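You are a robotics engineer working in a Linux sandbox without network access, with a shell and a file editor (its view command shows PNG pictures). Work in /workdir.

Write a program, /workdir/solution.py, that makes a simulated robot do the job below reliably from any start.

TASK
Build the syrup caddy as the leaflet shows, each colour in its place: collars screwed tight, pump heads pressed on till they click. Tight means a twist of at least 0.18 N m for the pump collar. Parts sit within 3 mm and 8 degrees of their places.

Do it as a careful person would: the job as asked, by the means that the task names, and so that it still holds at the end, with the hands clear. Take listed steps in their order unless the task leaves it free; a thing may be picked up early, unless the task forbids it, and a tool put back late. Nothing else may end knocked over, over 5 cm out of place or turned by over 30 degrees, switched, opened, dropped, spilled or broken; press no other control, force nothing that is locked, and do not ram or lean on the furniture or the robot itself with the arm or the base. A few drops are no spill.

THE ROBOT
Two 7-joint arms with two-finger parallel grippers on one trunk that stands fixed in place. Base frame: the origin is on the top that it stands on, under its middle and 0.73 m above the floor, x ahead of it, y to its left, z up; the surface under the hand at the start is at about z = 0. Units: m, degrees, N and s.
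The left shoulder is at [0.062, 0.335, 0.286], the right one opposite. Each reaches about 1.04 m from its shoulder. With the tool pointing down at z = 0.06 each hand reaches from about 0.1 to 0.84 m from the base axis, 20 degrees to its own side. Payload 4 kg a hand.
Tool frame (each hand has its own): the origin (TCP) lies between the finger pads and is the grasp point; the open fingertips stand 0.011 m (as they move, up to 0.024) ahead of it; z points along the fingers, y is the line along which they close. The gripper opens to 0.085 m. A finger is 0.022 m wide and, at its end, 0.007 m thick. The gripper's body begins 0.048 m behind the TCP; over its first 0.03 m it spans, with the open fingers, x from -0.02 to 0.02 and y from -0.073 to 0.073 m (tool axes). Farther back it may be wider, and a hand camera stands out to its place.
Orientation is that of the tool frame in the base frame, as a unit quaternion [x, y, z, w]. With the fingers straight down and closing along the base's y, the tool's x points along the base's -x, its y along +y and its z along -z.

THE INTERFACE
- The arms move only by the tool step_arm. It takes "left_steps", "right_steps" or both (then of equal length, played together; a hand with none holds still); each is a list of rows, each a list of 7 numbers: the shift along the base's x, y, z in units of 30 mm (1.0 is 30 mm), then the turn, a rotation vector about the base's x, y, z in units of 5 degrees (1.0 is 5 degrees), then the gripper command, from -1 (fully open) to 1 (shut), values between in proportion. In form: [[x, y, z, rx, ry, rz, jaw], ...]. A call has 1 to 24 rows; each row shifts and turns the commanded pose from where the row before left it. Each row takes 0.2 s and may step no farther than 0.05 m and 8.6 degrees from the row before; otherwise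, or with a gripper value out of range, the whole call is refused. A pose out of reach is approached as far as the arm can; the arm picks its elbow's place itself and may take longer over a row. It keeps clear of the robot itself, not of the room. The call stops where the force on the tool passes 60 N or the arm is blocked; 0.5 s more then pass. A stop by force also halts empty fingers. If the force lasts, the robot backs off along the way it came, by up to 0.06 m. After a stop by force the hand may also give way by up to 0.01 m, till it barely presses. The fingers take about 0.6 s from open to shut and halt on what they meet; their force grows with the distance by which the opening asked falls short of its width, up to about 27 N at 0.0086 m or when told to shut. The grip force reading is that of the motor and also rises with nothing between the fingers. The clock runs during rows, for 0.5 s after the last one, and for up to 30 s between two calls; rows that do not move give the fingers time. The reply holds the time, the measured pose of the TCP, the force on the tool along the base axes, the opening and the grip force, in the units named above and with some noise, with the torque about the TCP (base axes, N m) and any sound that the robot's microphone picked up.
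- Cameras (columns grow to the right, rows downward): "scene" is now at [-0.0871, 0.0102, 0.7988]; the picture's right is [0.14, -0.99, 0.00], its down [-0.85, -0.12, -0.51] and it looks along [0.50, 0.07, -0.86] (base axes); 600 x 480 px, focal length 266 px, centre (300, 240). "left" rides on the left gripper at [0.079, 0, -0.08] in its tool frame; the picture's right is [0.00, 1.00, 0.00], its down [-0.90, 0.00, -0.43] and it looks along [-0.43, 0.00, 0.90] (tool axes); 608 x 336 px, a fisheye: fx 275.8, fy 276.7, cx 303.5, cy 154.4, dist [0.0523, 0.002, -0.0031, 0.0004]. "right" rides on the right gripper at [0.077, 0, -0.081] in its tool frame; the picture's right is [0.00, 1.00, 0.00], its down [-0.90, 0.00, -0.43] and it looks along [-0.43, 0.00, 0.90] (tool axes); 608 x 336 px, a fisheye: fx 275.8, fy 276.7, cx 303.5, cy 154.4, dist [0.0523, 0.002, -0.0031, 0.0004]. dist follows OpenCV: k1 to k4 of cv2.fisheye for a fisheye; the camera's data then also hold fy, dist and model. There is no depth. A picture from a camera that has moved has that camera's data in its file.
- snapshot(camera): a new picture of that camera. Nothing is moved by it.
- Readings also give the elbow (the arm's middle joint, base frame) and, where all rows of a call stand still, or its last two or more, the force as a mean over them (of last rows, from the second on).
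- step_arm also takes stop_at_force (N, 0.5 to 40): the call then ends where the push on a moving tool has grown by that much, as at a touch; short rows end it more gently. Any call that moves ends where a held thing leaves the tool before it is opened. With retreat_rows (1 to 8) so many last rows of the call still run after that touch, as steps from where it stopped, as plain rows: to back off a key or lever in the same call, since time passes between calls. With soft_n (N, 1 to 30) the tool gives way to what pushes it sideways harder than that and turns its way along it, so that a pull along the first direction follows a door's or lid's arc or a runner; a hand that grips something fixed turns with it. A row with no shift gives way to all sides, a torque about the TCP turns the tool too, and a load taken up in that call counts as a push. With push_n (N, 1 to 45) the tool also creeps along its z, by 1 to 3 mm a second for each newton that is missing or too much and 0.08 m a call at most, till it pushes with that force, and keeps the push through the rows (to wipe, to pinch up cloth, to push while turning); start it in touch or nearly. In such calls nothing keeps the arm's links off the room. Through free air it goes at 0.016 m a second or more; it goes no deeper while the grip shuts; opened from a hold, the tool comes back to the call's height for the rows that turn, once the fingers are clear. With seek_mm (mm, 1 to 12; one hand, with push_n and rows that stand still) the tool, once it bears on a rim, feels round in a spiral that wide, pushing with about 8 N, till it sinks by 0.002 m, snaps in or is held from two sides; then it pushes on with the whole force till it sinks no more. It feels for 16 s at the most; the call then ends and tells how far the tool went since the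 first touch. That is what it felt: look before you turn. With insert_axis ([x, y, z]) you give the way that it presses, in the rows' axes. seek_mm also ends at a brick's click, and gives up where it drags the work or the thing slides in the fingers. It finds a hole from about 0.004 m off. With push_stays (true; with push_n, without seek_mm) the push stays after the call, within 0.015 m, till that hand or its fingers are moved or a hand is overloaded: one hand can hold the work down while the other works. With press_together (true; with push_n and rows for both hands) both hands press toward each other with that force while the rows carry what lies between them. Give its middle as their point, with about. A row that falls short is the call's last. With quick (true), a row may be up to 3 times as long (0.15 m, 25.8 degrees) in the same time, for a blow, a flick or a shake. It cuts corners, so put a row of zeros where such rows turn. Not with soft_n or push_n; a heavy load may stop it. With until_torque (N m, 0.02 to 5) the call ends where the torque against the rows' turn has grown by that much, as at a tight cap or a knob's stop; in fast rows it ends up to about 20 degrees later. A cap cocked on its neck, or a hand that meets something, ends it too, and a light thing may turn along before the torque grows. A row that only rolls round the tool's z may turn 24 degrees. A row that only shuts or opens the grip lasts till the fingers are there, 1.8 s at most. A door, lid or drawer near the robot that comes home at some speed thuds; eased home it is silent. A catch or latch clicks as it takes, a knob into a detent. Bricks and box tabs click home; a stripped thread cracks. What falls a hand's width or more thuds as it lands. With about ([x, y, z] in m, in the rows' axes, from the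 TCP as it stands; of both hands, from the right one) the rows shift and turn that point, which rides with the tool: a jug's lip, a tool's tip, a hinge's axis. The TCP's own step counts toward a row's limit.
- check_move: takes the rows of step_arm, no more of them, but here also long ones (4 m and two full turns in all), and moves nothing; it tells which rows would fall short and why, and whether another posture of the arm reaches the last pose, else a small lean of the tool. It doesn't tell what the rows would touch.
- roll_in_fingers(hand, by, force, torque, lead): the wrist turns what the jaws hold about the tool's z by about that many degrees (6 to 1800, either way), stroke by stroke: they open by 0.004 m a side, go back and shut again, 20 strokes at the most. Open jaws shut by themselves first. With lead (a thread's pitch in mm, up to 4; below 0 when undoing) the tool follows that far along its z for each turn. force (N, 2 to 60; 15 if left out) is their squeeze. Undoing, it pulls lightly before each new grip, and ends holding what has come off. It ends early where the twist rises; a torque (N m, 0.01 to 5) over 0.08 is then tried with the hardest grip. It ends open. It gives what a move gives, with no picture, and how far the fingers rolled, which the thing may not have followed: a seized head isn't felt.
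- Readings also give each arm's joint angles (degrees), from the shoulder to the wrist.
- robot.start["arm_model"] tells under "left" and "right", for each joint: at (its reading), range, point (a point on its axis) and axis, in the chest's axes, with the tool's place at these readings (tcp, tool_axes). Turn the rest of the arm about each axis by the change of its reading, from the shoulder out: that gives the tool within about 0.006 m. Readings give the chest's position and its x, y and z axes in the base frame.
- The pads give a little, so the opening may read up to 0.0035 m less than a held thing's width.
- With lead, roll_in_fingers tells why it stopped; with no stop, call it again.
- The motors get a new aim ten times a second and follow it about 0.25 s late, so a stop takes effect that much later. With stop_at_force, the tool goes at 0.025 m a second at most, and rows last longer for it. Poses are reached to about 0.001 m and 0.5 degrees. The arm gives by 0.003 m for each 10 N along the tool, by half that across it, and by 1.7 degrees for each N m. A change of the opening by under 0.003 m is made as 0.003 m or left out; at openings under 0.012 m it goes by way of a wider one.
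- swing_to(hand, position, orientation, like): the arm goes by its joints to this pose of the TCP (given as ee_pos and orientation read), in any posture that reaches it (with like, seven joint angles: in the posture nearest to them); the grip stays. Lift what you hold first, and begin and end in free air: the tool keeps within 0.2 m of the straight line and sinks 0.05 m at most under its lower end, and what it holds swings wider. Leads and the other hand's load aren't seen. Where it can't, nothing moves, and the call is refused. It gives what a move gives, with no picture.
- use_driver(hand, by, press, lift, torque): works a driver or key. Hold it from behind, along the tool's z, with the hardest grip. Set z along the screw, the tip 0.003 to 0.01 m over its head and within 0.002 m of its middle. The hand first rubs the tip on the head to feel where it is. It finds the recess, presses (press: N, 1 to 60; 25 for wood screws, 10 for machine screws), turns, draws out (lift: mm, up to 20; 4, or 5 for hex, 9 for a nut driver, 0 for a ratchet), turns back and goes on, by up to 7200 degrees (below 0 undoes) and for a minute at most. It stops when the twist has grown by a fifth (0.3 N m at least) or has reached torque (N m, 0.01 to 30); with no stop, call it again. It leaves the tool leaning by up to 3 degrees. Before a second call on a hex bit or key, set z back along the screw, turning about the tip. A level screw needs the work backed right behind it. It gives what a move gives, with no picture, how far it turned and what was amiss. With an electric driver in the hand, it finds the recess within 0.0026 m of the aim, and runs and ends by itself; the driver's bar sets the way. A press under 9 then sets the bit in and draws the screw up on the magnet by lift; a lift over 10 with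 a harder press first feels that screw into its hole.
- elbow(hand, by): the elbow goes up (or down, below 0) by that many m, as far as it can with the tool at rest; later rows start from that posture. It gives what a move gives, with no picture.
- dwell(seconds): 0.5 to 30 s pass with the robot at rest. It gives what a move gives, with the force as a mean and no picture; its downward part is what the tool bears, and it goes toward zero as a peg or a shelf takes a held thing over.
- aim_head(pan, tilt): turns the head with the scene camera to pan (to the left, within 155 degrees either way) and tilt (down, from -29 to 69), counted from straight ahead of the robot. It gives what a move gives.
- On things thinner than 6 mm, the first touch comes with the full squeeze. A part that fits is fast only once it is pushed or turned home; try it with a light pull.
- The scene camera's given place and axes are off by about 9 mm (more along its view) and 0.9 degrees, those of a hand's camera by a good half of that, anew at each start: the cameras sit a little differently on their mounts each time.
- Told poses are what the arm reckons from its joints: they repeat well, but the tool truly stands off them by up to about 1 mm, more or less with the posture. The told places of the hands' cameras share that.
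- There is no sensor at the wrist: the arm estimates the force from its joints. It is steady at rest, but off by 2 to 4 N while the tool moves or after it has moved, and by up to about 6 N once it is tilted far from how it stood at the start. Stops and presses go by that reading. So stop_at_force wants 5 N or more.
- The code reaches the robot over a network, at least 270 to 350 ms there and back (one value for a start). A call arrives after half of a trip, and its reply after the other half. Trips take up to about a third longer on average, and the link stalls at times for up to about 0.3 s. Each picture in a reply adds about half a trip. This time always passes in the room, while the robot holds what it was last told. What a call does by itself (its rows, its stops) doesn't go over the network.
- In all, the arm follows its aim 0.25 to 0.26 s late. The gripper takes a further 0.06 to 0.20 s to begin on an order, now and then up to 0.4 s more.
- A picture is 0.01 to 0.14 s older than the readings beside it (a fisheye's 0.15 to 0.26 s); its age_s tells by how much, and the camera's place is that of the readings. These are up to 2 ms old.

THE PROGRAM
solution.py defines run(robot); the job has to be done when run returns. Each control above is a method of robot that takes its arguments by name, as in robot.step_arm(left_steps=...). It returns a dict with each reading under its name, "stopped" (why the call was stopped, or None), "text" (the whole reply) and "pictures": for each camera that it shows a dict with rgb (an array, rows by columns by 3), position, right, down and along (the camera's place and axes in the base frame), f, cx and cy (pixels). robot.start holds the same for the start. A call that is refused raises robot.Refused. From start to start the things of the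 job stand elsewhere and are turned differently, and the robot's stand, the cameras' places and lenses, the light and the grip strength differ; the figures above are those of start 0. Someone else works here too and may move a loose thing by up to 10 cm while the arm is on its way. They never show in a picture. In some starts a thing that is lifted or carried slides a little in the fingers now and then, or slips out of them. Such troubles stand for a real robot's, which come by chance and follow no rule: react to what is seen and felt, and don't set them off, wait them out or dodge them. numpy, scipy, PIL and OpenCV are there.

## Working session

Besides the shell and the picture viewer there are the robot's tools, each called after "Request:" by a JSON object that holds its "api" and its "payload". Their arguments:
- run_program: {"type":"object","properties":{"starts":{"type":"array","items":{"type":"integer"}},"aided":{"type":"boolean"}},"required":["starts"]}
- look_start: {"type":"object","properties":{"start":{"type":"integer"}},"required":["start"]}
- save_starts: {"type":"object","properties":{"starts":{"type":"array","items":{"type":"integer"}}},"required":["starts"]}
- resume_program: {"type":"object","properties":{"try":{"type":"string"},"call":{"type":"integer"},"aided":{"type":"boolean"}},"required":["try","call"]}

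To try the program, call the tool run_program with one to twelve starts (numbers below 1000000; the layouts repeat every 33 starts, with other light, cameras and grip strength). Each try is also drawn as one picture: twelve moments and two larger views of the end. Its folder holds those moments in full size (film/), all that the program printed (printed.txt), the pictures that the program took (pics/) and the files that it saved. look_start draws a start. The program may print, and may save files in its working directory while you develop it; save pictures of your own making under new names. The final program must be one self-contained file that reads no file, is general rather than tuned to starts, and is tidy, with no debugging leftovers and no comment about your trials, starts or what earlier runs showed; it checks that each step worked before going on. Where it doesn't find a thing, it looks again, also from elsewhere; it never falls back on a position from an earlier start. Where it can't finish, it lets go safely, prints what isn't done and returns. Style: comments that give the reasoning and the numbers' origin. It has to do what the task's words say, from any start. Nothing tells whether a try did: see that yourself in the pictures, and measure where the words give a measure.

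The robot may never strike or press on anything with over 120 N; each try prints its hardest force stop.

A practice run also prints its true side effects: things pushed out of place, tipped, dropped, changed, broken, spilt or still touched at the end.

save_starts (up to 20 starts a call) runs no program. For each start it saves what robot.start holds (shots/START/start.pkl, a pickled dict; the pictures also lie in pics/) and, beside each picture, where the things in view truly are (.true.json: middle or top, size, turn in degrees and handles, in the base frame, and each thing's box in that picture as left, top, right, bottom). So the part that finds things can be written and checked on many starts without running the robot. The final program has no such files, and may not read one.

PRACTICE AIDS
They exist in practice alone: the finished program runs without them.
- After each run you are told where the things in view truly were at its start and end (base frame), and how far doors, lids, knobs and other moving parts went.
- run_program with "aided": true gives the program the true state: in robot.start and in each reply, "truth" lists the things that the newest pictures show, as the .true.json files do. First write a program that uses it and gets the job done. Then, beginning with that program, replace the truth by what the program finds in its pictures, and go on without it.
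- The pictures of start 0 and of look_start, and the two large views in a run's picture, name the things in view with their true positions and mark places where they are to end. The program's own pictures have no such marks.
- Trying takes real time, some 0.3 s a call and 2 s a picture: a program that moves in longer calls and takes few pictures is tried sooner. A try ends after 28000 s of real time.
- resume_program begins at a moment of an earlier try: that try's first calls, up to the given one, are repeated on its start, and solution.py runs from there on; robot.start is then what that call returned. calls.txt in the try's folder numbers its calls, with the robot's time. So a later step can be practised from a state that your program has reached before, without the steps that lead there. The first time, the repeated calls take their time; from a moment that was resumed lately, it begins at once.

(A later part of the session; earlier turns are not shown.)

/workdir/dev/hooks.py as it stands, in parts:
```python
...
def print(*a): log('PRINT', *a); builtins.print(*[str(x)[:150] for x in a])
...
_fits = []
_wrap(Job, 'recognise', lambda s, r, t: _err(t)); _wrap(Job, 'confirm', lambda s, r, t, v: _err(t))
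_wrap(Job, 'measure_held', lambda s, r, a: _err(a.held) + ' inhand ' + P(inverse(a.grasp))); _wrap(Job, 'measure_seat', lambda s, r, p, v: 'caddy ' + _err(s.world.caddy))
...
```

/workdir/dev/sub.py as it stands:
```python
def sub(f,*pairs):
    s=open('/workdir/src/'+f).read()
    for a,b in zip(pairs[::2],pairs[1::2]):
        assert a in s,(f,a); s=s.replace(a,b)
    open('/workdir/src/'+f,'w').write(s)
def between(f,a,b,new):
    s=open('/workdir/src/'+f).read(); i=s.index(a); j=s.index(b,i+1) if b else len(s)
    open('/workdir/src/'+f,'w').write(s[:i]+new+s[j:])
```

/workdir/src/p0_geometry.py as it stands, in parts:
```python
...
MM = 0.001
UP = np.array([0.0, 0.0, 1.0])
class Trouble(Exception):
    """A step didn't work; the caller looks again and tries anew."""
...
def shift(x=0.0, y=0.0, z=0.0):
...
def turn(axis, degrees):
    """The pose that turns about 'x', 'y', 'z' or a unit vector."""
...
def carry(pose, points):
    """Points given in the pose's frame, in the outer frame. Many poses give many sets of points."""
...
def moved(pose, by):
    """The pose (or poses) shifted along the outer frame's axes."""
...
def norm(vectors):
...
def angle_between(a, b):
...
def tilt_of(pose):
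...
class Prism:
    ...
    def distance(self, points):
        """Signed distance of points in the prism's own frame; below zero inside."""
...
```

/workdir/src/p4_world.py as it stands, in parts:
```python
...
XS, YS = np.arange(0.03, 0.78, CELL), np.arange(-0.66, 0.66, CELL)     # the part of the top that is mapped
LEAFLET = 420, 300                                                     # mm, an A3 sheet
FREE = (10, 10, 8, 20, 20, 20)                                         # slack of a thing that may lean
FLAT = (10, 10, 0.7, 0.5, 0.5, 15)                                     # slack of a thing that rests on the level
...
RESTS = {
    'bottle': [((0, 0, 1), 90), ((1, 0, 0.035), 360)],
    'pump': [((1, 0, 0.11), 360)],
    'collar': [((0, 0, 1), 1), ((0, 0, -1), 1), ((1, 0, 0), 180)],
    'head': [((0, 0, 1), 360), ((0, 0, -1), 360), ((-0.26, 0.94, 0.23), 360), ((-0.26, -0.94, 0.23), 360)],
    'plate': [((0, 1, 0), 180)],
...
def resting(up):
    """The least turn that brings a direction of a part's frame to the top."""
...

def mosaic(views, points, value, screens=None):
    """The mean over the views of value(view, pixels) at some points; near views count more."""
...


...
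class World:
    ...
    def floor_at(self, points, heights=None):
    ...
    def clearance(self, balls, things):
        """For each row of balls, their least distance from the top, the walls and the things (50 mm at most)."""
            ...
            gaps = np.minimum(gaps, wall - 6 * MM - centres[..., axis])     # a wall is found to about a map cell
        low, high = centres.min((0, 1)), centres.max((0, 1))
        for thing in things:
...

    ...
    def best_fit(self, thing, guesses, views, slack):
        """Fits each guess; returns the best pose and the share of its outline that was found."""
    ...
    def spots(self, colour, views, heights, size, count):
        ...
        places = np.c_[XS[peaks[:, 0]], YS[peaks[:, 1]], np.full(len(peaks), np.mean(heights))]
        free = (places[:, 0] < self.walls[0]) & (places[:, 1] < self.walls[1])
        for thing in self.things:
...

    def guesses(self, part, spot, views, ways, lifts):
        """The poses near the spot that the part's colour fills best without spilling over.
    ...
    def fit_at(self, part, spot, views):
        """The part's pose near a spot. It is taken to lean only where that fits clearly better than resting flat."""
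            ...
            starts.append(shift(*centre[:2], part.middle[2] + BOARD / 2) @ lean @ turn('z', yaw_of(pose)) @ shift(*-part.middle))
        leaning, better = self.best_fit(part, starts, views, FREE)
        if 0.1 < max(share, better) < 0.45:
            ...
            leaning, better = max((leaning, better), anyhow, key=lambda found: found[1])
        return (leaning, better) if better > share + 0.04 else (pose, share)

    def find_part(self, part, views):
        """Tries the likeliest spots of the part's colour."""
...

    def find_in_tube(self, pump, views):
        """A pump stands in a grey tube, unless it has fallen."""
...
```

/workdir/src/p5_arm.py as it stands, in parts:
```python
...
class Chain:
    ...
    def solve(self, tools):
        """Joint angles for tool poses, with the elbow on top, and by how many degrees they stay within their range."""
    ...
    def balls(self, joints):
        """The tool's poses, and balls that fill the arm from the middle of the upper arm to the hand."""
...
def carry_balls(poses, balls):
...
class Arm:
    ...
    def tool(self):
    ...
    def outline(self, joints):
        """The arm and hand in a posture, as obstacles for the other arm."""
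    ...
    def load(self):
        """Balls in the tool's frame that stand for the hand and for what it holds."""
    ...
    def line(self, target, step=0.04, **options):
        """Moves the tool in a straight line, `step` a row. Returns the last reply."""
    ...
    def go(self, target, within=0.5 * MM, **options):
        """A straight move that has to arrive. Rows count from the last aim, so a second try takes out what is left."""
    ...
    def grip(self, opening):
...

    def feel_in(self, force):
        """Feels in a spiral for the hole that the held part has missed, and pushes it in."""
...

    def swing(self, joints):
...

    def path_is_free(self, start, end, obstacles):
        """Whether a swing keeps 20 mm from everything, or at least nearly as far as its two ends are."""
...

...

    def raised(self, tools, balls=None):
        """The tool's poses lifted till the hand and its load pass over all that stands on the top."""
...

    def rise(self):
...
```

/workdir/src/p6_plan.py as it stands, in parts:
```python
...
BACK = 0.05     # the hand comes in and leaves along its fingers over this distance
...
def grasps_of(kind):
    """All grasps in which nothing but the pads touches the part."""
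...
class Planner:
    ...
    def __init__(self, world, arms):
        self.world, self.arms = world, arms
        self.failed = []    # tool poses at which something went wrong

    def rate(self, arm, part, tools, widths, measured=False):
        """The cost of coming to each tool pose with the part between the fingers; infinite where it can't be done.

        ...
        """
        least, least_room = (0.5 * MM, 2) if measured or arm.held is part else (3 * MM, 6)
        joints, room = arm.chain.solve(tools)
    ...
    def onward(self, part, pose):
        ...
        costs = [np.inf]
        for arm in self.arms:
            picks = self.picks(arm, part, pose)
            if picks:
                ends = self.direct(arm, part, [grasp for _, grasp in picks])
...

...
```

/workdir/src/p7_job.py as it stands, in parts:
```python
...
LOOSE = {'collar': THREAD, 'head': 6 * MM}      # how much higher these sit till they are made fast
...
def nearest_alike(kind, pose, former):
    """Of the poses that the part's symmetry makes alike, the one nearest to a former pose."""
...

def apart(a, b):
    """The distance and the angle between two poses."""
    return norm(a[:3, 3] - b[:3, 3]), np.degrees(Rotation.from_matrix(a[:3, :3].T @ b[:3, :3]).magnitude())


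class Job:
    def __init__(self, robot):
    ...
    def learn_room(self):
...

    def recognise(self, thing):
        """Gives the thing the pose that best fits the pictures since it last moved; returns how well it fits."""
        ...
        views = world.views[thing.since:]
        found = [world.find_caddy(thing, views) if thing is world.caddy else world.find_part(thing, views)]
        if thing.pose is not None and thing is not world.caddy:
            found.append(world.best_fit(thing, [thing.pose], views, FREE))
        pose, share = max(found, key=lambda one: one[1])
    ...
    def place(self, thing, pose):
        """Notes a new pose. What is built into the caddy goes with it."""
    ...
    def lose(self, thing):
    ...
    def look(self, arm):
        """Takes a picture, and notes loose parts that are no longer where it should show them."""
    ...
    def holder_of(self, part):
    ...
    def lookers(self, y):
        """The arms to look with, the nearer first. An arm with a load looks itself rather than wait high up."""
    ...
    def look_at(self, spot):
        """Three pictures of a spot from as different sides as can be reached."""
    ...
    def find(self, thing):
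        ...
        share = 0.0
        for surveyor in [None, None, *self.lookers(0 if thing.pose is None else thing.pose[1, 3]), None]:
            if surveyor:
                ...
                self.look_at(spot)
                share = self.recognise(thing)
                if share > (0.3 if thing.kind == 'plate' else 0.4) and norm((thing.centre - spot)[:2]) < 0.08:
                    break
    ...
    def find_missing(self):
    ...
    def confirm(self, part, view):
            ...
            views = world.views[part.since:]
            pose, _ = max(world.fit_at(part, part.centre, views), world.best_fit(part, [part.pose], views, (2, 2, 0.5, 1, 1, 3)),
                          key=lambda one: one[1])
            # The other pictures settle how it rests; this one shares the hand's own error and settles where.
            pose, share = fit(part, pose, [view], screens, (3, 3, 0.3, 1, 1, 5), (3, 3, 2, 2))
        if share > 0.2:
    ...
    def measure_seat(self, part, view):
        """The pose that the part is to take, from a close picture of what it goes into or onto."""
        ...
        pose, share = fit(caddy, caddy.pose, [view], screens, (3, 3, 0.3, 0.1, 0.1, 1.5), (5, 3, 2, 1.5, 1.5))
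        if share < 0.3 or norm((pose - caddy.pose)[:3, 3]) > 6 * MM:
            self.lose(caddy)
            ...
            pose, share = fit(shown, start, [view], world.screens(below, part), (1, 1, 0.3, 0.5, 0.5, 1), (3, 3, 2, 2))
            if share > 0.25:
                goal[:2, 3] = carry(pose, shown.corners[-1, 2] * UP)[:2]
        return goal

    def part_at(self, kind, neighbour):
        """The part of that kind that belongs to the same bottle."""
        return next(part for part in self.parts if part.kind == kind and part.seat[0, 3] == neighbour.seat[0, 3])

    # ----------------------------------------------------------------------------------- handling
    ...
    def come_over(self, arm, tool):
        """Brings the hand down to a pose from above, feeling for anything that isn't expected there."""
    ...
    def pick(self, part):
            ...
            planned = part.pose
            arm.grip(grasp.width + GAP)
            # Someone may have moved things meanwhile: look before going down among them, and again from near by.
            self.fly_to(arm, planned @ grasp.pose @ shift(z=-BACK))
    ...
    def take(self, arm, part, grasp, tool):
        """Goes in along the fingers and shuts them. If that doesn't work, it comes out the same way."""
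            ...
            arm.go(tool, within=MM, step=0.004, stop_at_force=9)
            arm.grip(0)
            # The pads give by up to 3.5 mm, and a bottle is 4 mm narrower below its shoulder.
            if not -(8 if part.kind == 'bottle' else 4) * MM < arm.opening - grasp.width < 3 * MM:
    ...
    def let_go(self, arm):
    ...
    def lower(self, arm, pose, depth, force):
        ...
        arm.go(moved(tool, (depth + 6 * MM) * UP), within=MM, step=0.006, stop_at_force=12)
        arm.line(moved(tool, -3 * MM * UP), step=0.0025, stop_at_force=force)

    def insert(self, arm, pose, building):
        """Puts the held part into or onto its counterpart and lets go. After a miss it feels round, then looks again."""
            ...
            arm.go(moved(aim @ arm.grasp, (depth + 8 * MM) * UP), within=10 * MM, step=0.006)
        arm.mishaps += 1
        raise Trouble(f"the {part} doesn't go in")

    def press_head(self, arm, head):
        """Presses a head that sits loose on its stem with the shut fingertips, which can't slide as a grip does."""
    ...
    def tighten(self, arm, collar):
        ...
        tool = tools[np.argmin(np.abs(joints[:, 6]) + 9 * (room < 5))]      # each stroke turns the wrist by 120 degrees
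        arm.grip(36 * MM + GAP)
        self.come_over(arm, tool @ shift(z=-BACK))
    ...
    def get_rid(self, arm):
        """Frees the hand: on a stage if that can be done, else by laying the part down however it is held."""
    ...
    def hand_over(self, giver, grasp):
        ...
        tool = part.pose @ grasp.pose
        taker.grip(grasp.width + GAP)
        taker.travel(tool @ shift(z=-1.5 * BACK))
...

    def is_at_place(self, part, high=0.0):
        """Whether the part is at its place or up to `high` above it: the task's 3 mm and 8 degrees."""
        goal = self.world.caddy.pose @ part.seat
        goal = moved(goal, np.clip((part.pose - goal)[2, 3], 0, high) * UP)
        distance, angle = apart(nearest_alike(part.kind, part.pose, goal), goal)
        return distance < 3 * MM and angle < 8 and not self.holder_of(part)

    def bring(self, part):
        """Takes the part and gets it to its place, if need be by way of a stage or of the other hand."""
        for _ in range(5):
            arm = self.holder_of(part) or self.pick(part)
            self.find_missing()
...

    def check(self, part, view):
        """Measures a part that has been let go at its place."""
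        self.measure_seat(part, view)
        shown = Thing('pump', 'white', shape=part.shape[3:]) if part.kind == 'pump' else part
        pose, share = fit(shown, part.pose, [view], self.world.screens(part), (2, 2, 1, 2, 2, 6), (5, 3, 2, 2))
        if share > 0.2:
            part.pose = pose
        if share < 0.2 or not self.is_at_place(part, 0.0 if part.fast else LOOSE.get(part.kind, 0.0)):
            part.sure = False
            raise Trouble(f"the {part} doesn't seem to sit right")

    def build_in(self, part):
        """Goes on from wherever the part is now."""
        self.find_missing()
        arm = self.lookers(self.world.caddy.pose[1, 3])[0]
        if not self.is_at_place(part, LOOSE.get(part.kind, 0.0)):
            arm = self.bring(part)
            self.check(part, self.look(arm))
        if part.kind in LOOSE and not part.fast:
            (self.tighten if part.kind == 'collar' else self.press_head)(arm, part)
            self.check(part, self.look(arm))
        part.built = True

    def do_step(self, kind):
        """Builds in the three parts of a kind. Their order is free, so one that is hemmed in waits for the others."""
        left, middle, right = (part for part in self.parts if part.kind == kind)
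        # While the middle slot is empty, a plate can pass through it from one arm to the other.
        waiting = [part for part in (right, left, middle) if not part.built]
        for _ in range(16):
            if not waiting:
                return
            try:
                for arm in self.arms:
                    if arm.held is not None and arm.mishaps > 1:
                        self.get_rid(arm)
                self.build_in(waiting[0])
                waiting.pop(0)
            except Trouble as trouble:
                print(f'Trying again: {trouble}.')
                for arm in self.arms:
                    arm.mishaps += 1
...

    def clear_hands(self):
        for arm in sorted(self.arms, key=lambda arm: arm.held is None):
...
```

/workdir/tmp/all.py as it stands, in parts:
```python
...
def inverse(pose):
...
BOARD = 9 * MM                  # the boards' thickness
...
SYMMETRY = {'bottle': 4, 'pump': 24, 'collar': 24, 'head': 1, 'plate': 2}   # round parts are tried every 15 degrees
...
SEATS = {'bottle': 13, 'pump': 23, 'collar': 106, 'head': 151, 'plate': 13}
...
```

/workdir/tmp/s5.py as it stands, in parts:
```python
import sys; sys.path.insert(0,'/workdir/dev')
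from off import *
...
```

```bash
cd /workdir; W=200 dev/L 013_start14 425 470 'fit grey| sw |\{1\}' | cut -c1-190; grep -h "measure_held" runs/013_start{0,2,3,14,16,20}/log.txt | grep -E "inhand \[[^]]* 1[12][0-9]\.[0-9]\|" | sed -E 's/.*-> //' | cut -c1-130
```

```text
425 174 st r {4} [392.2 74.3 200.2|t179.6 y87.7] F [-0.3, 0.1, -1.2] w 0.0265 
425 fit metal caddy v50 [374.1 -13.6 -0.5|t0.3 y-92.3] -> [374.2 -13.7 -0.5|t0.3 y-92.2] share 0.58
425 fit lime bottle v50 [393.5 73.6 12.6|t0.3 y-92.2] -> [393.9 73.4 12.6|t0.3 y-92.3] share 0.57
425 = measure_seat (white pump v50) -> [393.3 73.5 22.6|t0.3 y-92.2] caddy [374.2 -13.7 -0.5|t0.3 y-92.2] ERR[ 0.1 -1.7 -1. ] true t0 y-92.0
425 fit white pump v50 [393.6 73.8 22.6|t0.3 y27.7] -> [393.3 73.5 22.9|t0.2 y28.2] share 0.81
425 = check (white pump v50) -> None [393.3 73.5 22.9|t0.2 y28.2] ERR[ 0.  -1.4 -0.1] true t0 y-67.0
425 CK 6 call 175
425 > build_in (white pump)
425 = to_pick (white pump) -> (right G(0, 0, 0) build [390.0 -14.3 22.6|t0.3 y57.8]) 
428 176 st r {1} [392.1 74.1 199.7|t179.5 y87.7] F [-0.3, 0.0, -1.2] w 0.0265 
429 177 st r {1} [392.4 74.2 210.4|t179.5 y87.7] F [-1.0, -0.6, -0.6] w 0.0265 
432 178 sw r [389.3 -215.7 210.8|t180.0 y16.6] F [-0.9, -0.4, -1.3] w 0.0265 
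434 180 st r {4, sf: 12} [389.4 -215.2 187.9|t179.8 y16.7] F [0.0, 0.7, -1.5] w 0.0265 
434 fit white pump v52 [389.2 -215.6 9.3|t0.2 y1.5] -> [389.1 -216.2 9.3|t0.2 y1.5] share 0.74
434 = confirm (white pump v52) -> True [389.1 -216.2 9.3|t0.2 y1.5] ERR[-0.8 -1.   0.3] true t0 y-90.0
438 182 st r {13, sf: 9} [389.8 -216.2 137.4|t179.7 y16.2] F [-1.6, -1.6, 0.0] w 0.0265 
440 183 st r {1} [389.8 -216.2 137.1|t179.8 y16.2] F [-1.6, -1.4, -0.6] w 0.0115 
442 184 st r {9} [389.4 -216.2 315.6|t179.8 y16.2] F [0.6, -1.9, -2.6] w 0.0115 
442 fit white pump v53 [388.9 -216.6 187.8|t0.2 y1.2] -> [388.8 -216.3 187.8|t0.0 y1.1] share 0.48
442 search white pump v53 [388.9 -216.6 187.8|t0.2 y1.2] -> [387.7 -216.3 185.5|t0.6 y1.4] share 0.54
442 = measure_held (right) -> v53 [388.8 -216.3 187.8|t0.0 y1.1] ERR[-1.2 -0.3  0.8] true t0 y-90.0 inhand [-0.3 -0.3 127.8|t179.9 y15.2]
442 = to_go_on (right) -> (build [390.0 -14.3 22.6|t0.3 y42.8]) 
442 > insert (right [390.0 -14.3 22.6|t0.3 y42.8] True)
446 186 sw r [389.6 -13.7 315.9|t179.7 y58.0] F [-0.7, -0.9, -0.6] w 0.0115 
449 187 st r {10, sf: 12} [389.9 -13.7 260.5|t179.7 y57.9] F [-0.8, -0.4, -2.4] w 0.0115 
449 fit white pump v54 [390.1 -13.8 132.7|t0.3 y42.7] -> [390.4 -13.6 132.7|t0.6 y42.5] share 0.64
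449 search white pump v54 [390.1 -13.8 132.7|t0.3 y42.7] -> [390.6 -13.4 130.3|t1.7 y35.7] share 0.72
449 = measure_held (right) -> v54 [390.4 -13.6 132.7|t0.6 y42.5] ERR[-0.9 -1.2  0.7] true t0 y-48.0 inhand [0.0 -0.1 127.8|t179.5 y15.4]
449 fit metal caddy v54 [374.2 -13.7 -0.5|t0.3 y-92.2] -> [373.4 -13.5 -0.5|t0.3 y-92.5] share 0.62
449 fit mango bottle v54 [389.3 -14.2 12.6|t0.3 y-92.5] -> [389.3 -14.3 12.6|t0.2 y-92.5] share 0.16
449 = measure_seat (white pump v54) -> [389.2 -14.2 22.6|t0.3 y-92.5] caddy [373.4 -13.5 -0.5|t0.3 y-92.5] ERR[-0.7 -1.5 -1. ] true t0 y-92.0
451 189 st r {2, sf: 12} [388.5 -12.8 252.5|t179.2 y58.0] F [-0.5, -0.1, -0.2] w 0.0115 
456 190 st r {24, sf: 8} [389.8 -13.0 215.7|t179.2 y57.8] F [0.6, -0.8, -0.1] w 0.0115 stopped in row 19 (right hand): the force on the tool changed by as much as was asked; the commanded po
456 = lower (right [389.2 -14.2 22.6|t0.3 y42.8] 0.096 8) -> None high 65.3
465 191 st r {2, 'push_n': 8, 'seek_mm': 4, 'insert_axis': [0, 0, -1]} [389.3 -5.2 181.2|t176.5 y59.5] F [-0.7, -0.7, -1.0] w 0.0115 stopped in row 2 (right hand): it sank and bears again, o
465 = feel_in (8) -> right joints allow a turn about the tool's z of: [250.0, -210.0] | the right tool went since the first touch: [0.0001, 0.0074, -0.0339] | stopped in row 2 (right hand): 
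468 192 st r {13} [388.9 -12.6 254.1|t179.5 y58.2] F [-0.4, -0.5, -1.1] w 0.0115 
470 193 st r {2, sf: 12} [389.0 -13.4 261.3|t179.0 y58.1] F [-1.0, -0.4, -1.1] w 0.0115 
470 fit white pump v55 [389.3 -15.5 133.5|t0.5 y42.8] -> [389.2 -15.4 133.6|t0.4 y42.8] share 0.22
470 search white pump v55 [389.3 -15.5 133.5|t0.5 y42.8] -> [408.8 14.8 135.3|t21.3 y34.6] share 0.68
470 = measure_held (right) -> v55 [408.8 14.8 135.3|t21.3 y34.6] ERR[-1.  -2.1 -4.4] true t18 y-47.0 inhand [36.0 0.5 125.5|t158.0 y23.9]
470 fit metal caddy v55 [373.4 -13.5 -0.5|t0.3 y-92.5] -> [373.3 -13.4 -0.6|t0.3 y-92.5] share 0.72
470 fit mango bottle v55 [389.2 -14.0 12.5|t0.3 y-92.5] -> [389.4 -14.0 12.5|t0.2 y-92.5] share 0.72
470 = measure_seat (white pump v55) -> [389.0 -13.9 22.5|t0.3 y-92.5] caddy [373.3 -13.4 -0.6|t0.3 y-92.5] ERR[-0.8 -1.4 -1.1] true t0 y-92.0
v84 [253.7 -157.5 174.4|t3.7 y1.9] ERR[ 0.9 -0.2  0.3] true t4 y-90.0 inhand [-0.3 1.4 129.1|t179.5 y105.0]
v85 [339.6 -26.6 134.1|t0.3 y-9.3] ERR[ 0.8 -0.3  1.1] true t1 y-101.0 inhand [0.1 1.4 129.2|t179.6 y105.0]
v40 [384.9 -256.8 188.7|t0.3 y0.5] ERR[ 1.1 -2.1  0.7] true t0 y-85.0 inhand [0.5 0.3 128.9|t179.7 y89.8]
v41 [397.2 37.0 132.7|t0.5 y14.5] ERR[ 1.7 -1.1  0.7] true t0 y-71.0 inhand [1.3 -0.2 129.0|t179.1 y89.9]
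v131 [424.9 -215.8 174.1|t0.5 y6.9] ERR[-0.6  0.5  1.1] true t0 y-88.0 inhand [-1.4 0.1 129.1|t179.6 y-15.1]
v132 [392.6 100.0 133.2|t0.4 y59.9] ERR[-0.7  0.7  0.2] true t0 y-35.0 inhand [-0.9 0.2 129.1|t179.6 y-14.9]
v43 [303.3 -216.0 175.5|t0.4 y3.7] ERR[-0.8 -0.5  0.5] true t0 y-90.0 inhand [0.2 -0.1 127.5|t179.7 y30.3]
v44 [386.5 -101.8 133.7|t0.5 y42.6] ERR[ 0.2 -1.3 -0.3] true t0 y-51.0 inhand [1.0 -0.2 127.5|t179.3 y30.6]
v48 [475.5 -217.1 188.0|t0.1 y5.0] ERR[-0.4 -1.1  1. ] true t0 y-90.0 inhand [0.0 -0.0 128.0|t179.9 y60.0]
v49 [393.2 74.1 132.5|t0.3 y27.7] ERR[ 0.  -1.1  0.5] true t0 y-67.0 inhand [0.6 -0.4 128.0|t179.5 y60.1]
v53 [388.8 -216.3 187.8|t0.0 y1.1] ERR[-1.2 -0.3  0.8] true t0 y-90.0 inhand [-0.3 -0.3 127.8|t179.9 y15.2]
v54 [390.4 -13.6 132.7|t0.6 y42.5] ERR[-0.9 -1.2  0.7] true t0 y-48.0 inhand [0.0 -0.1 127.8|t179.5 y15.4]
v55 [408.8 14.8 135.3|t21.3 y34.6] ERR[-1.  -2.1 -4.4] true t18 y-47.0 inhand [36.0 0.5 125.5|t158.0 y23.9]
v30 [326.6 439.0 175.1|t0.3 y46.6] ERR[-0.2 -0.2  1.1] true t1 y-43.0 inhand [33.3 0.6 110.2|t160.0 y-89.5]
v31 [420.6 -0.3 60.4|t1.0 y-9.7] ERR[-0.3  0.9  0.4] true t1 y-100.0 inhand [32.5 -0.5 110.6|t160.0 y-90.4]
v35 [282.2 -219.5 174.4|t0.1 y5.4] ERR[1.2 0.5 0.4] true t0 y-90.0 inhand [0.5 -0.4 128.8|t179.6 y-120.1]
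v36 [403.6 -89.0 132.8|t0.3 y-10.7] ERR[ 0.4  0.3 -0.2] true t0 y-106.0 inhand [0.5 -0.5 128.8|t179.5 y-120.2]
v40 [454.1 -218.4 187.8|t0.7 y-0.6] ERR[0.3 0.9 0.7] true t0 y-90.0 inhand [0.2 -0.3 129.1|t179.5 y-30.3]
v41 [437.4 85.6 134.1|t0.3 y49.7] ERR[0.1 0.5 0.1] true t1 y-39.0 inhand [0.9 -0.1 129.2|t179.5 y-30.4]
v45 [367.5 -218.3 188.9|t0.7 y-2.0] ERR[-0.2  1.   0.9] true t0 y-90.0 inhand [-0.1 -0.3 128.4|t179.7 y-45.0]
v46 [418.8 -1.2 134.4|t0.4 y4.9] ERR[-0.7  0.8  0.4] true t1 y-83.0 inhand [-0.0 -0.4 128.4|t179.9 y-45.2]
```

```bash
cd /workdir; cat > tmp/e.py <<'E'
import sys; sys.path.insert(0,'/workdir/dev')
from sub import *
# ---- world: settle flat, right wall
sub('p4_world.py',"""def mosaic(views""","""def settled(part, pose):
    \"\"\"The nearest pose in which the part rests flat; it is put on the top, a board or the caddy if one is near.\"\"\"
    ups = np.array([up for up, _ in RESTS[part.kind]] + [UP])
    ups = np.concatenate([ups @ turn('z', 360 * k / SYMMETRY[part.kind])[:3, :3] for k in range(SYMMETRY[part.kind])])
    up = ups[np.argmin(angle_between(ups, pose[2, :3]))]
    centre = carry(pose, part.middle)
    flat = shift(*centre) @ resting(pose[:3, :3] @ up) @ shift(*-centre) @ pose
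    gaps = np.array([0, BOARD, 12.5 * MM]) - carry(flat, part.corners)[:, 2].min()
    gap = gaps[np.argmin(np.abs(gaps))]
    return moved(flat, gap * UP * (abs(gap) < 5 * MM))


def mosaic(views""",
"""        low, high = centres.min((0, 1))""","""        gaps = np.minimum(gaps, centres[..., 1] - RIGHT_END)
        low, high = centres.min((0, 1))""",
"""LEAFLET = 420""","""RIGHT_END = -0.72                                                      # furniture stands beyond the top's right end
LEAFLET = 420""",
"""        free = (places[:, 0] < self.walls[0]) & (places[:, 1] < self.walls[1])""",
"""        free = (places[:, 0] < self.walls[0]) & (places[:, 1] < self.walls[1]) & (places[:, 1] > RIGHT_END + 0.12)""",
"""        \"\"\"The part's pose near a spot. It is taken to lean only where that fits clearly better than resting flat.\"\"\"""",
"""        \"\"\"The part's pose near a spot, and the share of its outline that was found.\"\"\"""",
"""        return (leaning, better) if better > share + 0.04 else (pose, share)
""","""        return self.steadiest(part, (leaning, better), views, (pose, share))

    def refit(self, part, views):
        \"\"\"Fits the part again from where it is thought to be.\"\"\"
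        return self.steadiest(part, self.best_fit(part, [part.pose], views, FREE), views)

    def steadiest(self, part, leaning, views, flat=(None, 0.0)):
        \"\"\"Chooses between a free fit and resting flat; each is a pose with its share.

        A free fit gains up to 0.1 even on a part that rests flat. So a smaller gain counts only for a clear
        lean at a place where something can prop the part up: a board's edge, the cloth or another thing.
        \"\"\"
        pose, share = leaning
        level = settled(part, pose)
        flat = max(flat, self.best_fit(part, [level], views, FLAT), key=lambda found: found[1])
        corners = carry(pose, part.corners)
        propped = np.ptp(np.r_[self.floor_at(corners), self.floor_at(corners, self.bumps)]) > 0 \\
            or any(thing.distance(corners).min() < 6 * MM for thing in self.things if thing is not part)
        clear = propped and apart(level, pose)[1] > 4 and not (part.kind in HOLDERS and tilt_of(pose) < 15)
        return leaning if share > flat[1] + (0.04 if clear else 0.15) else flat
""")
between('p7_job.py','def apart(a, b)','class Job','')
open('/workdir/src/p0_geometry.py','a').write('''

def apart(a, b):
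    """The distance and the angle between two poses."""
    return norm(a[:3, 3] - b[:3, 3]), np.degrees(Rotation.from_matrix(a[:3, :3].T @ b[:3, :3]).magnitude())
''')
# ---- arm: via points must be free themselves
between('p5_arm.py','    def path_is_free','    def raised','''    def sweep(self, start, end, obstacles):
        """How far the arm and its load keep from everything along a swing; nothing where the tool would sag."""
        joints = np.linspace(start, end, int(np.degrees(np.abs(end - start).max()) / 3) + 3)
        tools, links = self.chain.balls(joints)
        sag = min(tools[0, 2, 3], tools[-1, 2, 3]) - tools[:, 2, 3].min()
        gaps = self.world.clearance(np.concatenate([links, carry_balls(tools, self.load())], 1), obstacles)
        return gaps if sag < 0.04 else gaps - 1

    def travel(self, target):
        """Swings the tool to a pose in free air, by way of another posture if the direct way is barred.

        The way keeps 20 mm from everything, or at least nearly as far as its two ends are.
        """
        (end,), (room,) = self.chain.solve(target[None])
        if room < 0:
            raise Trouble(f"the {self.name} arm can't reach there")
        if np.degrees(np.abs(end - self.joints).max()) < 1:
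            return
        obstacles = [thing for thing in self.world.things if thing is not self.held] + self.other.outline(self.other.joints)
        random, refusals = np.random.default_rng(0), 0
        for spread in np.r_[0, np.linspace(0.1, 0.8, 200)]:
            start = self.joints
            via = (start + end) / 2 + spread * random.normal(size=7) * (1, 0.7, 0, 0.7, 0.3, 0.5, 1)
            legs = [end] if spread == 0 else [via.clip(self.chain.limits[0] + 0.1, self.chain.limits[1] - 0.1), end]
            gaps = np.concatenate([self.sweep(a, b, obstacles) for a, b in zip([start] + legs, legs)])
            if gaps.min() > max(-0.5, min(0.02, gaps[0] - 2 * MM, gaps[-1] - 2 * MM)):
                try:
                    for joints in legs:
                        self.swing(joints)
                    return
                except Trouble as trouble:
                    refusals += 1
                    if 'refused' not in str(trouble) or refusals > 4:
                        raise
        raise Trouble(f'no free way for the {self.name} arm')

''')
sub('p5_arm.py',"""    def feel_in(self""","""    def make_ready(self, opening):
        \"\"\"Sets the fingers for the next grasp. Before they narrow, they are lifted from whatever they let go.\"\"\"
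        if opening < self.opening - 2 * MM:
            self.rise()
        self.grip(opening)

    def feel_in(self""")
sub('p7_job.py',"""            arm.grip(grasp.width + GAP)
            # Someone""","""            arm.make_ready(grasp.width + GAP)
            # Someone""",
"        arm.grip(0)\n        self.come_over(arm, moved(tool, 0.02 * UP))","        arm.make_ready(0)\n        self.come_over(arm, moved(tool, 0.02 * UP))",
"        arm.grip(36 * MM + GAP)","        arm.make_ready(36 * MM + GAP)",
"        taker.grip(grasp.width + GAP)","        taker.make_ready(grasp.width + GAP)",
"found.append(world.best_fit(thing, [thing.pose], views, FREE))","found.append(world.refit(thing, views))",
"""            pose, _ = max(world.fit_at(part, part.centre, views), world.best_fit(part, [part.pose], views, (2, 2, 0.5, 1, 1, 3)),
                          key=lambda one: one[1])
""","""            pose, _ = max(world.fit_at(part, part.centre, views), world.refit(part, views), key=lambda one: one[1])
""",
"pose, share = fit(part, pose, [view], screens, (3, 3, 0.3, 1, 1, 5), (3, 3, 2, 2))","pose, share = fit(part, pose, [view], screens, (3, 3, 0.3, 0.5, 0.5, 5), (3, 3, 2, 2))",
"if share < 0.3 or norm((pose - caddy.pose)[:3, 3]) > 6 * MM:","if share < 0.22 or norm((pose - caddy.pose)[:3, 3]) > 6 * MM:",
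"""        arm.line(moved(tool, -3 * MM * UP), step=0.0025, stop_at_force=force)
""","""        # A push on a chamfer shifts the part toward the hole, so the next one may get further.
        for _ in range(3):
            before = arm.tool[2, 3]
            stopped = arm.line(moved(tool, -3 * MM * UP), step=0.0025, stop_at_force=force)['stopped']
            if not stopped or before - arm.tool[2, 3] < MM or (arm.tool - tool)[2, 3] < 4 * MM:
                break
""",
"""        arm.mishaps += 1
        raise Trouble(f"the {part} doesn't go in")""","""        arm.mishaps += 1
        if building:
            self.lose(self.world.caddy)
        raise Trouble(f"the {part} doesn't go in")""")
E
python3 tmp/e.py; cat tmp/s5.py tmp/two.sh; sed -n 1,124p src/p0_geometry.py | grep -nE "^def |^class |^[A-Z]"
```

```text
import sys; sys.path.insert(0,'/workdir/dev')
from off import *
ims=[];E={}
for n in [int(a) for a in sys.argv[1:]] or sorted(RUNS):
    V,sp=views_of(n); W=World(); W.views=V; t=time.time()
    W.read_leaflet(sp); W.map_room()
    c=Thing('caddy','metal'); c.pose,sh=W.find_caddy(c,V); W.things.append(c); t=time.time()
    parts=[Thing('bottle',k) for k in COLOURS]+[Thing('pump','white') for k in COLOURS]+[Thing('head',k) for k in COLOURS]+[Thing('plate',k) for k in COLOURS]+[Thing('collar','black') for k in COLOURS]
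    out=[]
    for p in parts:
        p.pose,sh=W.find_part(p,V)
        if p.pose is None: out.append(f'{p} NONE'); continue
        W.things.append(p)
        if p.kind=='pump': W.things.append(Thing('tube','grey',p.pose.copy()))
        if p.kind=='plate': W.things.append(Thing('stand','black',p.pose.copy()))
        e,dy,ti,tt=err(p,ALLT[n]); E.setdefault(p.kind,[]).append(np.r_[e,dy,ti-tt,sh])
        if norm(e)>5.5 or abs(dy)>8 or abs(ti-tt)>10:
            out.append(f'{p} e{e.round(0)} dy{dy:.0f} tilt {ti:.0f}/{tt} sh{sh:.2f}')
            for v in W.best_views(p,p.centre,V,2): im=crop(v,p,W,k=3,r=35) if p.kind!='bottle' else crop(v,p,W,k=1,r=105); cv2.putText(im,f'{n} {p}',(2,12),0,.45,(255,255,0)); ims.append(im)
    print(n,round(time.time()-t,1),' | '.join(out))
for k in E: A=np.array(E[k]); print(k,'med',np.median(A,0).round(2),'mad',np.median(abs(A-np.median(A,0)),0).round(2),'min share',np.sort(A[:,5])[:4].round(2))

export OMP_NUM_THREADS=1 OPENBLAS_NUM_THREADS=1
python3 $1 0 1 2 4 5 6 8 11 > tmp/o1 2>&1 & python3 $1 12 13 15 20 24 27 29 30 > tmp/o2 2>&1; wait; cat tmp/o1 tmp/o2
3:The hand cameras survey the top and are calibrated on those same pictures. Each part is found by
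6:Lengths are in metres and angles in degrees unless a name or a comment says otherwise.
18:MM = 0.001
19:UP = np.array([0.0, 0.0, 1.0])
22:class Trouble(Exception):
26:class NoWay(Trouble):
32:def shift(x=0.0, y=0.0, z=0.0):
38:def turn(axis, degrees):
46:def inverse(pose):
50:def carry(pose, points):
55:def moved(pose, by):
62:def norm(vectors):
66:def unit(vectors):
70:def cross(a, b):
75:def angle_between(a, b):
79:def tilt_of(pose):
83:def yaw_of(pose):
87:def grid(*axes):
91:def tool_pose(x, y, z, yaw=0.0, pitch=0.0):
96:class Prism:
```

```bash
cd /workdir; for k in "bottle" "white pump" "black collar" "white stem" "head" "plate"; do echo "$k: $(cat runs/013_start{2,14,16}/log.txt | grep -E "    fit [a-z]* ?$k v" | grep -E '\[[0-9.]+ -?[0-9.]+ (1[1-4]\.|2[2-3]\.|10[4-7]\.|11[3-6]\.|15[0-9]\.)[0-9]\|t0\.[0-9] y[-0-9.]+\] ->' | awk '{print $NF}' | sort -n | head -14 | tr '\n' ' ')"; done; grep -h "fit white stem" runs/013_start{2,14,16}/log.txt | cut -c13-120 | head -12
```

```text
bottle: 0.16 0.35 0.35 0.43 0.44 0.45 0.46 0.47 0.48 0.49 0.50 0.50 0.51 0.51 
white pump: 0.65 0.68 0.68 0.70 0.77 0.79 0.81 0.81 0.82 
black collar: 0.28 0.30 0.38 0.38 0.39 0.39 0.41 0.44 0.44 0.45 0.45 0.46 0.47 0.49 
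white stem: 0.00 0.00 0.01 0.02 0.04 0.04 0.05 0.05 0.08 0.09 0.15 0.16 0.17 0.17 
head: 0.36 0.48 0.52 0.58 0.60 0.64 0.64 0.64 0.66 0.66 0.67 0.68 0.68 0.68 
plate: 0.75 0.79 0.80 0.81 0.82 0.82 0.83 0.83 0.85 
     fit white stem v51 [397.3 -139.4 22.9|t0.2 y-90.2] -> [396.9 -139.8 22.9|t0.2 y-90.2] share 0.43
     fit white stem v52 [396.9 -139.6 22.9|t0.1 y-90.2] -> [396.7 -139.8 22.9|t0.1 y-90.2] share 0.50
     fit white stem v54 [396.6 -138.9 22.9|t0.1 y-90.4] -> [396.4 -139.4 22.9|t0.2 y-90.4] share 0.64
     fit white stem v58 [395.8 36.9 22.5|t0.1 y-89.9] -> [394.9 36.9 22.5|t0.2 y-89.9] share 0.56
     fit white stem v59 [395.1 37.0 22.5|t0.1 y-89.8] -> [394.9 36.9 22.5|t0.2 y-89.8] share 0.65
     fit white stem v61 [395.4 38.4 22.5|t0.1 y-89.9] -> [394.7 38.4 22.4|t0.1 y-89.9] share 0.67
     fit white stem v65 [396.7 -52.3 22.7|t0.1 y-90.2] -> [396.4 -52.0 22.6|t0.1 y-90.2] share 0.50
     fit white stem v66 [397.2 -52.1 22.7|t0.1 y-90.2] -> [397.3 -52.1 22.7|t0.2 y-90.2] share 0.66
     fit white stem v68 [397.1 -51.1 22.6|t0.1 y-90.2] -> [396.9 -51.1 22.7|t0.3 y-90.2] share 0.61
     fit white stem v72 [396.2 -139.7 22.9|t0.1 y-90.1] -> [396.8 -139.9 22.9|t0.2 y-90.1] share 0.64
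     fit white stem v73 [395.8 -139.1 22.9|t0.1 y-90.0] -> [396.1 -139.4 22.9|t0.2 y-90.0] share 0.15
     fit white stem v74 [395.9 -139.1 22.9|t0.1 y-90.0] -> [396.0 -139.2 22.9|t0.1 y-90.0] share 0.04
```

```bash
cd /workdir; cat > tmp/e.py <<'E'
import sys; sys.path.insert(0,'/workdir/dev')
from sub import *
sub('p7_job.py',"""            if share > 0.25:
                goal[:2, 3] = carry(pose, shown.corners[-1, 2] * UP)[:2]
        return goal
""","""            if share > 0.25:
                goal[:2, 3] = carry(pose, shown.corners[-1, 2] * UP)[:2]
            elif kind == 'bottle' and part.kind == 'pump' and share < 0.2:
                below.built = False
                self.lose(below)
                raise Trouble(f"the {below} isn't in its socket")
        return goal
""")
between('p7_job.py','    def is_at_place','    def bring','''    def is_at_place(self, part, high=0.0):
        """Whether the part is in or on its counterpart, or up to `high` above that.

        There it is held to a millimetre or so; the 5 mm and 10 degrees only allow for the pictures' error.
        """
        goal = self.world.caddy.pose @ part.seat
        goal = moved(goal, np.clip((part.pose - goal)[2, 3], 0, high) * UP)
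        distance, angle = apart(nearest_alike('collar' if part.kind == 'head' else part.kind, part.pose, goal), goal)
        return distance < 5 * MM and angle < 10 and not self.holder_of(part)

''')
between('p7_job.py','    def check(self','    def clear_hands','''    def check(self, part, view):
        """Measures a part that has been let go at its place."""
        before = self.world.caddy.pose
        self.measure_seat(part, view)
        if not part.built:      # it may have dragged the caddy along
            part.pose = self.world.caddy.pose @ inverse(before) @ part.pose
        shown = Thing('pump', 'white', shape=part.shape[3:]) if part.kind == 'pump' else part
        pose, share = fit(shown, part.pose, [view], self.world.screens(part), (2, 2, 1, 2, 2, 6), (5, 3, 2, 2))
        if share > 0.2:
            part.pose = pose
        if share < 0.2 or not self.is_at_place(part, 0.0 if part.fast else LOOSE.get(part.kind, 0.0)):
            part.sure = False
            raise Trouble(f"the {part} doesn't seem to sit right")

    def aim_spout(self, arm, head):
        """Turns a head on its stem till the spout points over the slot."""
        goal = self.world.caddy.pose @ head.seat
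        goal[:3, 3] = head.pose[:3, 3]
        grasps = [grasp for grasp in grasps_of('head') if grasp.style[:2] == (0, 0)]
        costs = sum(self.planner.rate(arm, head, pose @ np.array([grasp.pose for grasp in grasps]), np.full(len(grasps), 28 * MM))
                    for pose in (head.pose, goal))
        grasp = grasps[np.argmin(costs + [grasp.cost for grasp in grasps])]
        arm.make_ready(grasp.width + GAP)
        self.come_over(arm, head.pose @ grasp.pose @ shift(z=-BACK))
        self.take(arm, head, grasp, head.pose @ grasp.pose)
        try:
            arm.go(goal @ grasp.pose)
        finally:
            self.let_go(arm)

    def build_in(self, part):
        """Goes on from wherever the part is now."""
        self.find_missing()
        arm = self.lookers(self.world.caddy.pose[1, 3])[0]
        if not self.is_at_place(part, LOOSE.get(part.kind, 0.0)):
            arm = self.bring(part)
            self.check(part, self.look(arm))
        part.fast &= self.is_at_place(part)
        if part.kind in LOOSE and not part.fast:
            (self.tighten if part.kind == 'collar' else self.press_head)(arm, part)
            self.check(part, self.look(arm))
        if part.kind == 'head' and apart(part.pose, self.world.caddy.pose @ part.seat)[1] > 5:
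            self.aim_spout(arm, part)
            self.check(part, self.look(arm))
            return
        part.built = True

    def review(self):
        """Looks at the finished caddy from three sides; a part that doesn't show at its place counts as not built."""
        world, first = self.world, len(self.world.views)
        self.look_at(world.caddy.pose[:3, 3] + 0.07 * UP)
        views = world.views[first:]
        for part in self.parts if views else ():
            if part.kind != 'pump':     # little shows of a pump, but its head sits on it
                share = max(fit(part, part.pose, [view], world.screens(part), (3, 3, 1, 1, 1, 3), (5, 3, 2, 2))[1] for view in views)
                if share < 0.15:
                    part.built, part.sure, part.since = False, False, first

    def build(self):
        """The leaflet's steps in their order. Within a step the order is free, so a part that is hemmed in can wait."""
        self.learn_room()
        # The middle comes last: while its slot is empty, a plate can pass through it from one arm to the other.
        queue = [self.parts[first + place] for first in range(0, len(self.parts), 3) for place in (2, 0, 1)]
        tries, reviewed = dict.fromkeys(queue, 0), False
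        while not (reviewed and all(part.built for part in queue)):
            waiting = [part for part in queue if not part.built]
            part = waiting[0] if waiting else None
            try:
                for arm in self.arms:
                    if arm.held is not None and (arm.held is not part or arm.mishaps > 1):
                        self.get_rid(arm)
                if part is None:
                    reviewed = True
                    self.review()
                else:
                    tries[part] += 1
                    self.build_in(part)
            except Trouble as trouble:
                print(f'Trying again: {trouble}.')
                for arm in self.arms:
                    arm.mishaps += 1
                if isinstance(trouble, NoWay) and part is not None and not self.holder_of(part):
                    queue.sort(key=lambda other: (list(SEATS).index(other.kind), other is part))
                    part.sure, self.planner.bold = False, tries[part] > 1
            if part is not None and not part.built and tries[part] + max(arm.mishaps for arm in self.arms if arm.held is not part) * 0 > 9:
                raise Trouble(f"the {part} couldn't be built in")
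            self.planner.bold &= part is not None and not part.built

''')
sub('p7_job.py',"tries[part] + max(arm.mishaps for arm in self.arms if arm.held is not part) * 0 > 9","tries[part] > 9",
"""            try:
                for arm in self.arms:
                    if arm.held is not None and (""","""            if part is not None:
                tries[part] += 1
            try:
                for arm in self.arms:
                    if arm.held is not None and (""","""                    tries[part] += 1
                    self.build_in""","""                    self.build_in""")
sub('p6_plan.py',"""        self.failed = []    # tool poses at which something went wrong
""","""        self.failed = []    # tool poses at which something went wrong
        self.bold = False   # whether to plan without a reserve, as nothing was found with it
""","if measured or arm.held is part else","if measured or self.bold or arm.held is part else")
E
python3 tmp/e.py; sh tmp/two.sh tmp/s5.py
```

```text
0 19.6 
1 21.6 
2 24.1 
4 26.0 
5 17.6 mango plate e[4. 3. 0.] dy23 tilt 0/0 sh0.33
6 20.3 
8 15.6 
11 48.1 mango bottle e[-26.  23.   1.] dy0 tilt 88/88 sh0.24
bottle med [-0.05 -0.12  1.13  0.    0.25  0.66] mad [0.51 0.75 0.58 0.07 0.12 0.05] min share [0.24 0.49 0.57 0.58]
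pump med [0.16 0.11 0.37 0.   0.14 0.76] mad [0.65 0.63 0.09 0.   0.07 0.04] min share [0.66 0.66 0.66 0.67]
head med [-0.14 -0.27  0.07  0.24  0.11  0.7 ] mad [0.62 0.55 0.34 0.6  0.05 0.02] min share [0.63 0.64 0.65 0.66]
plate med [0.07 0.11 0.05 0.11 0.13 0.6 ] mad [0.86 0.9  0.06 0.95 0.06 0.05] min share [0.33 0.47 0.5  0.51]
collar med [-0.03  0.01 -0.62  0.    0.07  0.63] mad [0.49 0.47 0.21 0.   0.06 0.05] min share [0.48 0.48 0.49 0.5 ]
12 19.4 
13 28.5 mango head e[ 1. -1.  1.] dy1 tilt 13/0 sh0.74 | mango plate e[6. 3. 0.] dy21 tilt 0/0 sh0.35
15 20.2 mango plate e[-203. -125.  -25.] dy88 tilt 135/0 sh0.57
20 16.9 
24 27.3 ginger head e[ 2. -1. -2.] dy-8 tilt 77/0 sh0.54
27 14.1 ginger bottle e[-5.  4.  1.] dy0 tilt 0/0 sh0.58
29 19.8 
30 16.2 ginger head e[ 4.  9. -0.] dy-51 tilt 0/0 sh0.52
bottle med [0.69 0.32 1.11 0.   0.2  0.66] mad [0.62 0.98 0.35 0.19 0.1  0.04] min share [0.57 0.57 0.58 0.59]
pump med [ 0.3  -0.27  0.3   0.    0.11  0.76] mad [0.99 0.62 0.2  0.   0.04 0.03] min share [0.69 0.7  0.7  0.72]
head med [ 0.54 -0.55 -0.18  0.77  0.09  0.7 ] mad [1.01 0.52 0.46 0.64 0.06 0.02] min share [0.52 0.54 0.59 0.6 ]
plate med [ 0.71 -0.17 -0.04  0.03  0.11  0.57] mad [1.02 0.61 0.09 1.25 0.05 0.02] min share [0.35 0.47 0.53 0.54]
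collar med [ 0.63 -0.24 -0.75  0.    0.08  0.63] mad [0.32 0.37 0.3  0.   0.05 0.03] min share [0.42 0.49 0.54 0.56]
```

```bash
cd /workdir; cat > tmp/e.py <<'E'
import sys; sys.path.insert(0,'/workdir/dev')
from sub import *
between('p4_world.py',"        leaning, better = self.best_fit(part, starts, views, FREE)","    def refit",'''        return self.steadiest(part, self.best_fit(part, starts, views, FREE), views, (pose, share))

    def fit_anyhow(self, part, spot, views):
        """As fit_at, for a part that may have come to rest on other things, any way up."""
        ways = [(turn('z', round_about)[:3, :3] @ turn('y', tilt)[:3, 2], 360) for tilt in range(0, 181, 30)
                for round_about in range(0, 360 // SYMMETRY[part.kind] if tilt % 180 else 1, 45)]
        pose, share = self.best_fit(part, self.guesses(part, spot, views, ways, [0, 2, 4, 7, 10]), views, FREE)
        return pose, share - 0.1        # so much freedom finds some fit nearly anywhere

''')
between('p4_world.py',"    def find_part","    def find_in_tube",'''    def find_part(self, part, views, anyhow=False):
        """Tries the likeliest spots of the part's colour; with `anyhow`, odd poses too if the usual ones fail."""
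        heights, size = {'bottle': ((0.03, 0.05), 0.07), 'plate': ((0.012, 0.035), 0.04)}.get(part.kind, ((0.016,), 0.035))
        best = self.find_in_tube(part, views) if part.kind == 'pump' else (None, 0.0)
        spots = self.spots(part.colour, views, heights, size, 4)
        tries = [(self.fit_at, spot, 0.5) for spot in spots] + [(self.fit_anyhow, spot, 0.4) for spot in spots[:2] if anyhow]
        for method, spot, enough in tries:
            if best[1] < enough:
                best = max(best, method(part, spot, views), key=lambda found: found[1])
        return best

''')
sub('p7_job.py',"def recognise(self, thing):","def recognise(self, thing, anyhow=False):","world.find_part(thing, views)]","world.find_part(thing, views, anyhow)]",
"""        for surveyor in [None, None, *self.lookers(0 if thing.pose is None else thing.pose[1, 3]), None]:""",
"""        for count, surveyor in enumerate([None, None, *self.lookers(0 if thing.pose is None else thing.pose[1, 3]), None]):""",
"""                share = self.recognise(thing)
""","""                share = self.recognise(thing, anyhow=count > 0)
""")
E
python3 tmp/e.py; sed -i "s/_wrap(Job, 'recognise', lambda s, r, t: _err(t))/_wrap(Job, 'recognise', lambda s, r, t: _err(t))/" dev/hooks.py; cat dev/plan.py
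```

```text
"""offline planner test: python3 dev/plan.py layouts..."""
import sys; sys.path.insert(0,'/workdir/dev')
from off import *
def job_of(n):
    class R: start=pickle.load(open(f'/workdir/shots/{n%33}/start.pkl','rb'))
    j=Job(R()); w=j.world; f=f'/workdir/tmp/w{n}.pkl'
    if not os.path.exists(f):
        if n in RUNS: V,sp=views_of(n)
        else:
            V=load(sorted(os.path.basename(os.path.dirname(d)) for d in glob.glob(f'/workdir/runs/*_start{n}/dump.pkl'))[-1])['V'][:18]
            for v in V: v.camera.mount=shift()
            sp=np.concatenate([calibrate(V[:9]),calibrate(V[9:])])
        w.views=V; it=iter([sp,sp[:0]]); old=M.calibrate; M.calibrate=lambda v:next(it); j.survey=lambda a:None; j.find_missing=lambda:None
        j.learn_room(); M.calibrate=old
        pickle.dump(dict(things=[(t.kind,t.colour,t.pose,None if t.kind in SHAPES else t.shape,t.seat,j.parts.index(t) if t in j.parts else -1) for t in w.things],walls=w.walls,floor=w.floor,bumps=w.bumps),open(f,'wb'))
    D=pickle.load(open(f,'rb')); w.walls,w.floor,w.bumps=D['walls'],D['floor'],D['bumps']; w.things[:]=[]; P={}
    for k,c,p,s,seat,i in D['things']:
        t=Thing(k,c,p,s,seat,sure=True); w.things.append(t)
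        if i>=0: P[i]=t
        if k=='caddy': w.caddy=t
    j.parts=[P[i] for i in sorted(P)]
    for a in j.arms: a.readings[a.name+'_joint angles']=np.degrees(a.chain.solve(a.park[None])[0][0])
    return j
def play(j,part,out):
    pl=j.planner
    for _ in range(3):
        arm,g,way,target=pl.to_pick(part)
        c=pl.rate(arm,part,(part.pose@g.pose)[None],np.array([g.width]))[0]
        out.append('%s%d/%d(%.1f)'%(arm.name[0],g.style[0],(g.style[1]+180)%360-180,c))
        if way=='pass':
            arm.grasp=g.pose; pl.meeting(arm,target); arm,g=arm.other,target; arm.held,arm.grasp,arm.width=part,g.pose,g.width; part.pose=shift(.36,0,.36)
            out.append('PASS')
            try: way,target=pl.to_go_on(arm)
            finally: arm.held=None
        c=pl.rate(arm,part,(target@g.pose)[None],np.array([g.width]))[0]
        part.pose=target; out.append(('>%.1f' if way=='build' else way[0].upper()+'%.1f,')%c)
        if way=='build': return
    out.append('LOOP')
if __name__=='__main__':
  for n in map(int,sys.argv[1:]):
    j=job_of(n); line=[]; t0=time.time()
    Q=[j.parts[k+i] for k in range(0,15,3) for i in(2,0,1)]; again=set()
    while Q:
        part=Q.pop(0); out=[]
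        try: play(j,part,out)
        except Trouble as e:
            k=sum(p.kind==part.kind for p in Q)
            if k and part not in again: again.add(part); Q.insert(k,part); continue
            out.append('FAIL%s'%(part.pose[:3,3]*1000).round()); part.pose=j.world.caddy.pose@part.seat
        s=''.join(out)
        if part.kind=='plate' and '-p' in os.environ.get('O','') or any(k in s for k in('FAIL','PASS','S','C','LOOP')) or max(map(float,__import__('re').findall(r'\d+\.\d',s)))>2.5: line.append(part.colour[0]+part.kind[:2]+':'+s)
    print(n,' '.join(line),'%.0fs'%(time.time()-t0),flush=True)
def why(j,arm,part,tool,width):
    w=j.world; out=[]; shut,opened=hand_balls(width),hand_balls(width+GAP)
    below=(part.corners[:,2].max() if part.kind in('bottle','pump') else .03)
    for back,up,balls in [(0,0,opened),(1,0,opened),(1,1,opened),(0,.4,shut),(0,1,shut)]:
        p=(tool@shift(z=-back*BACK))[None]; lift=(w.skyline(part)+(0.02 if back else below-.01)-p[:,2,3]).clip(0); p=moved(p,np.outer(up*lift,UP))
        q,room=arm.chain.solve(p); B=np.concatenate([carry_balls(p,balls),arm.chain.balls(q)[1]],1)
        g=[(w.clearance(B,[])[0],'room')]+[(w.clearance(B,[t])[0]+1e-6,t.kind) for t in w.things+arm.other.parked if t is not part]
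        out.append('%s r%.0f %s%.0f'%(np.degrees(q[0]).round().astype(int).tolist() if (back,up) in((0,0),(1,1)) else '',room[0],min(g)[1],min(g)[0]*1000))
    return ' |'.join(out).replace(', ',',')
```

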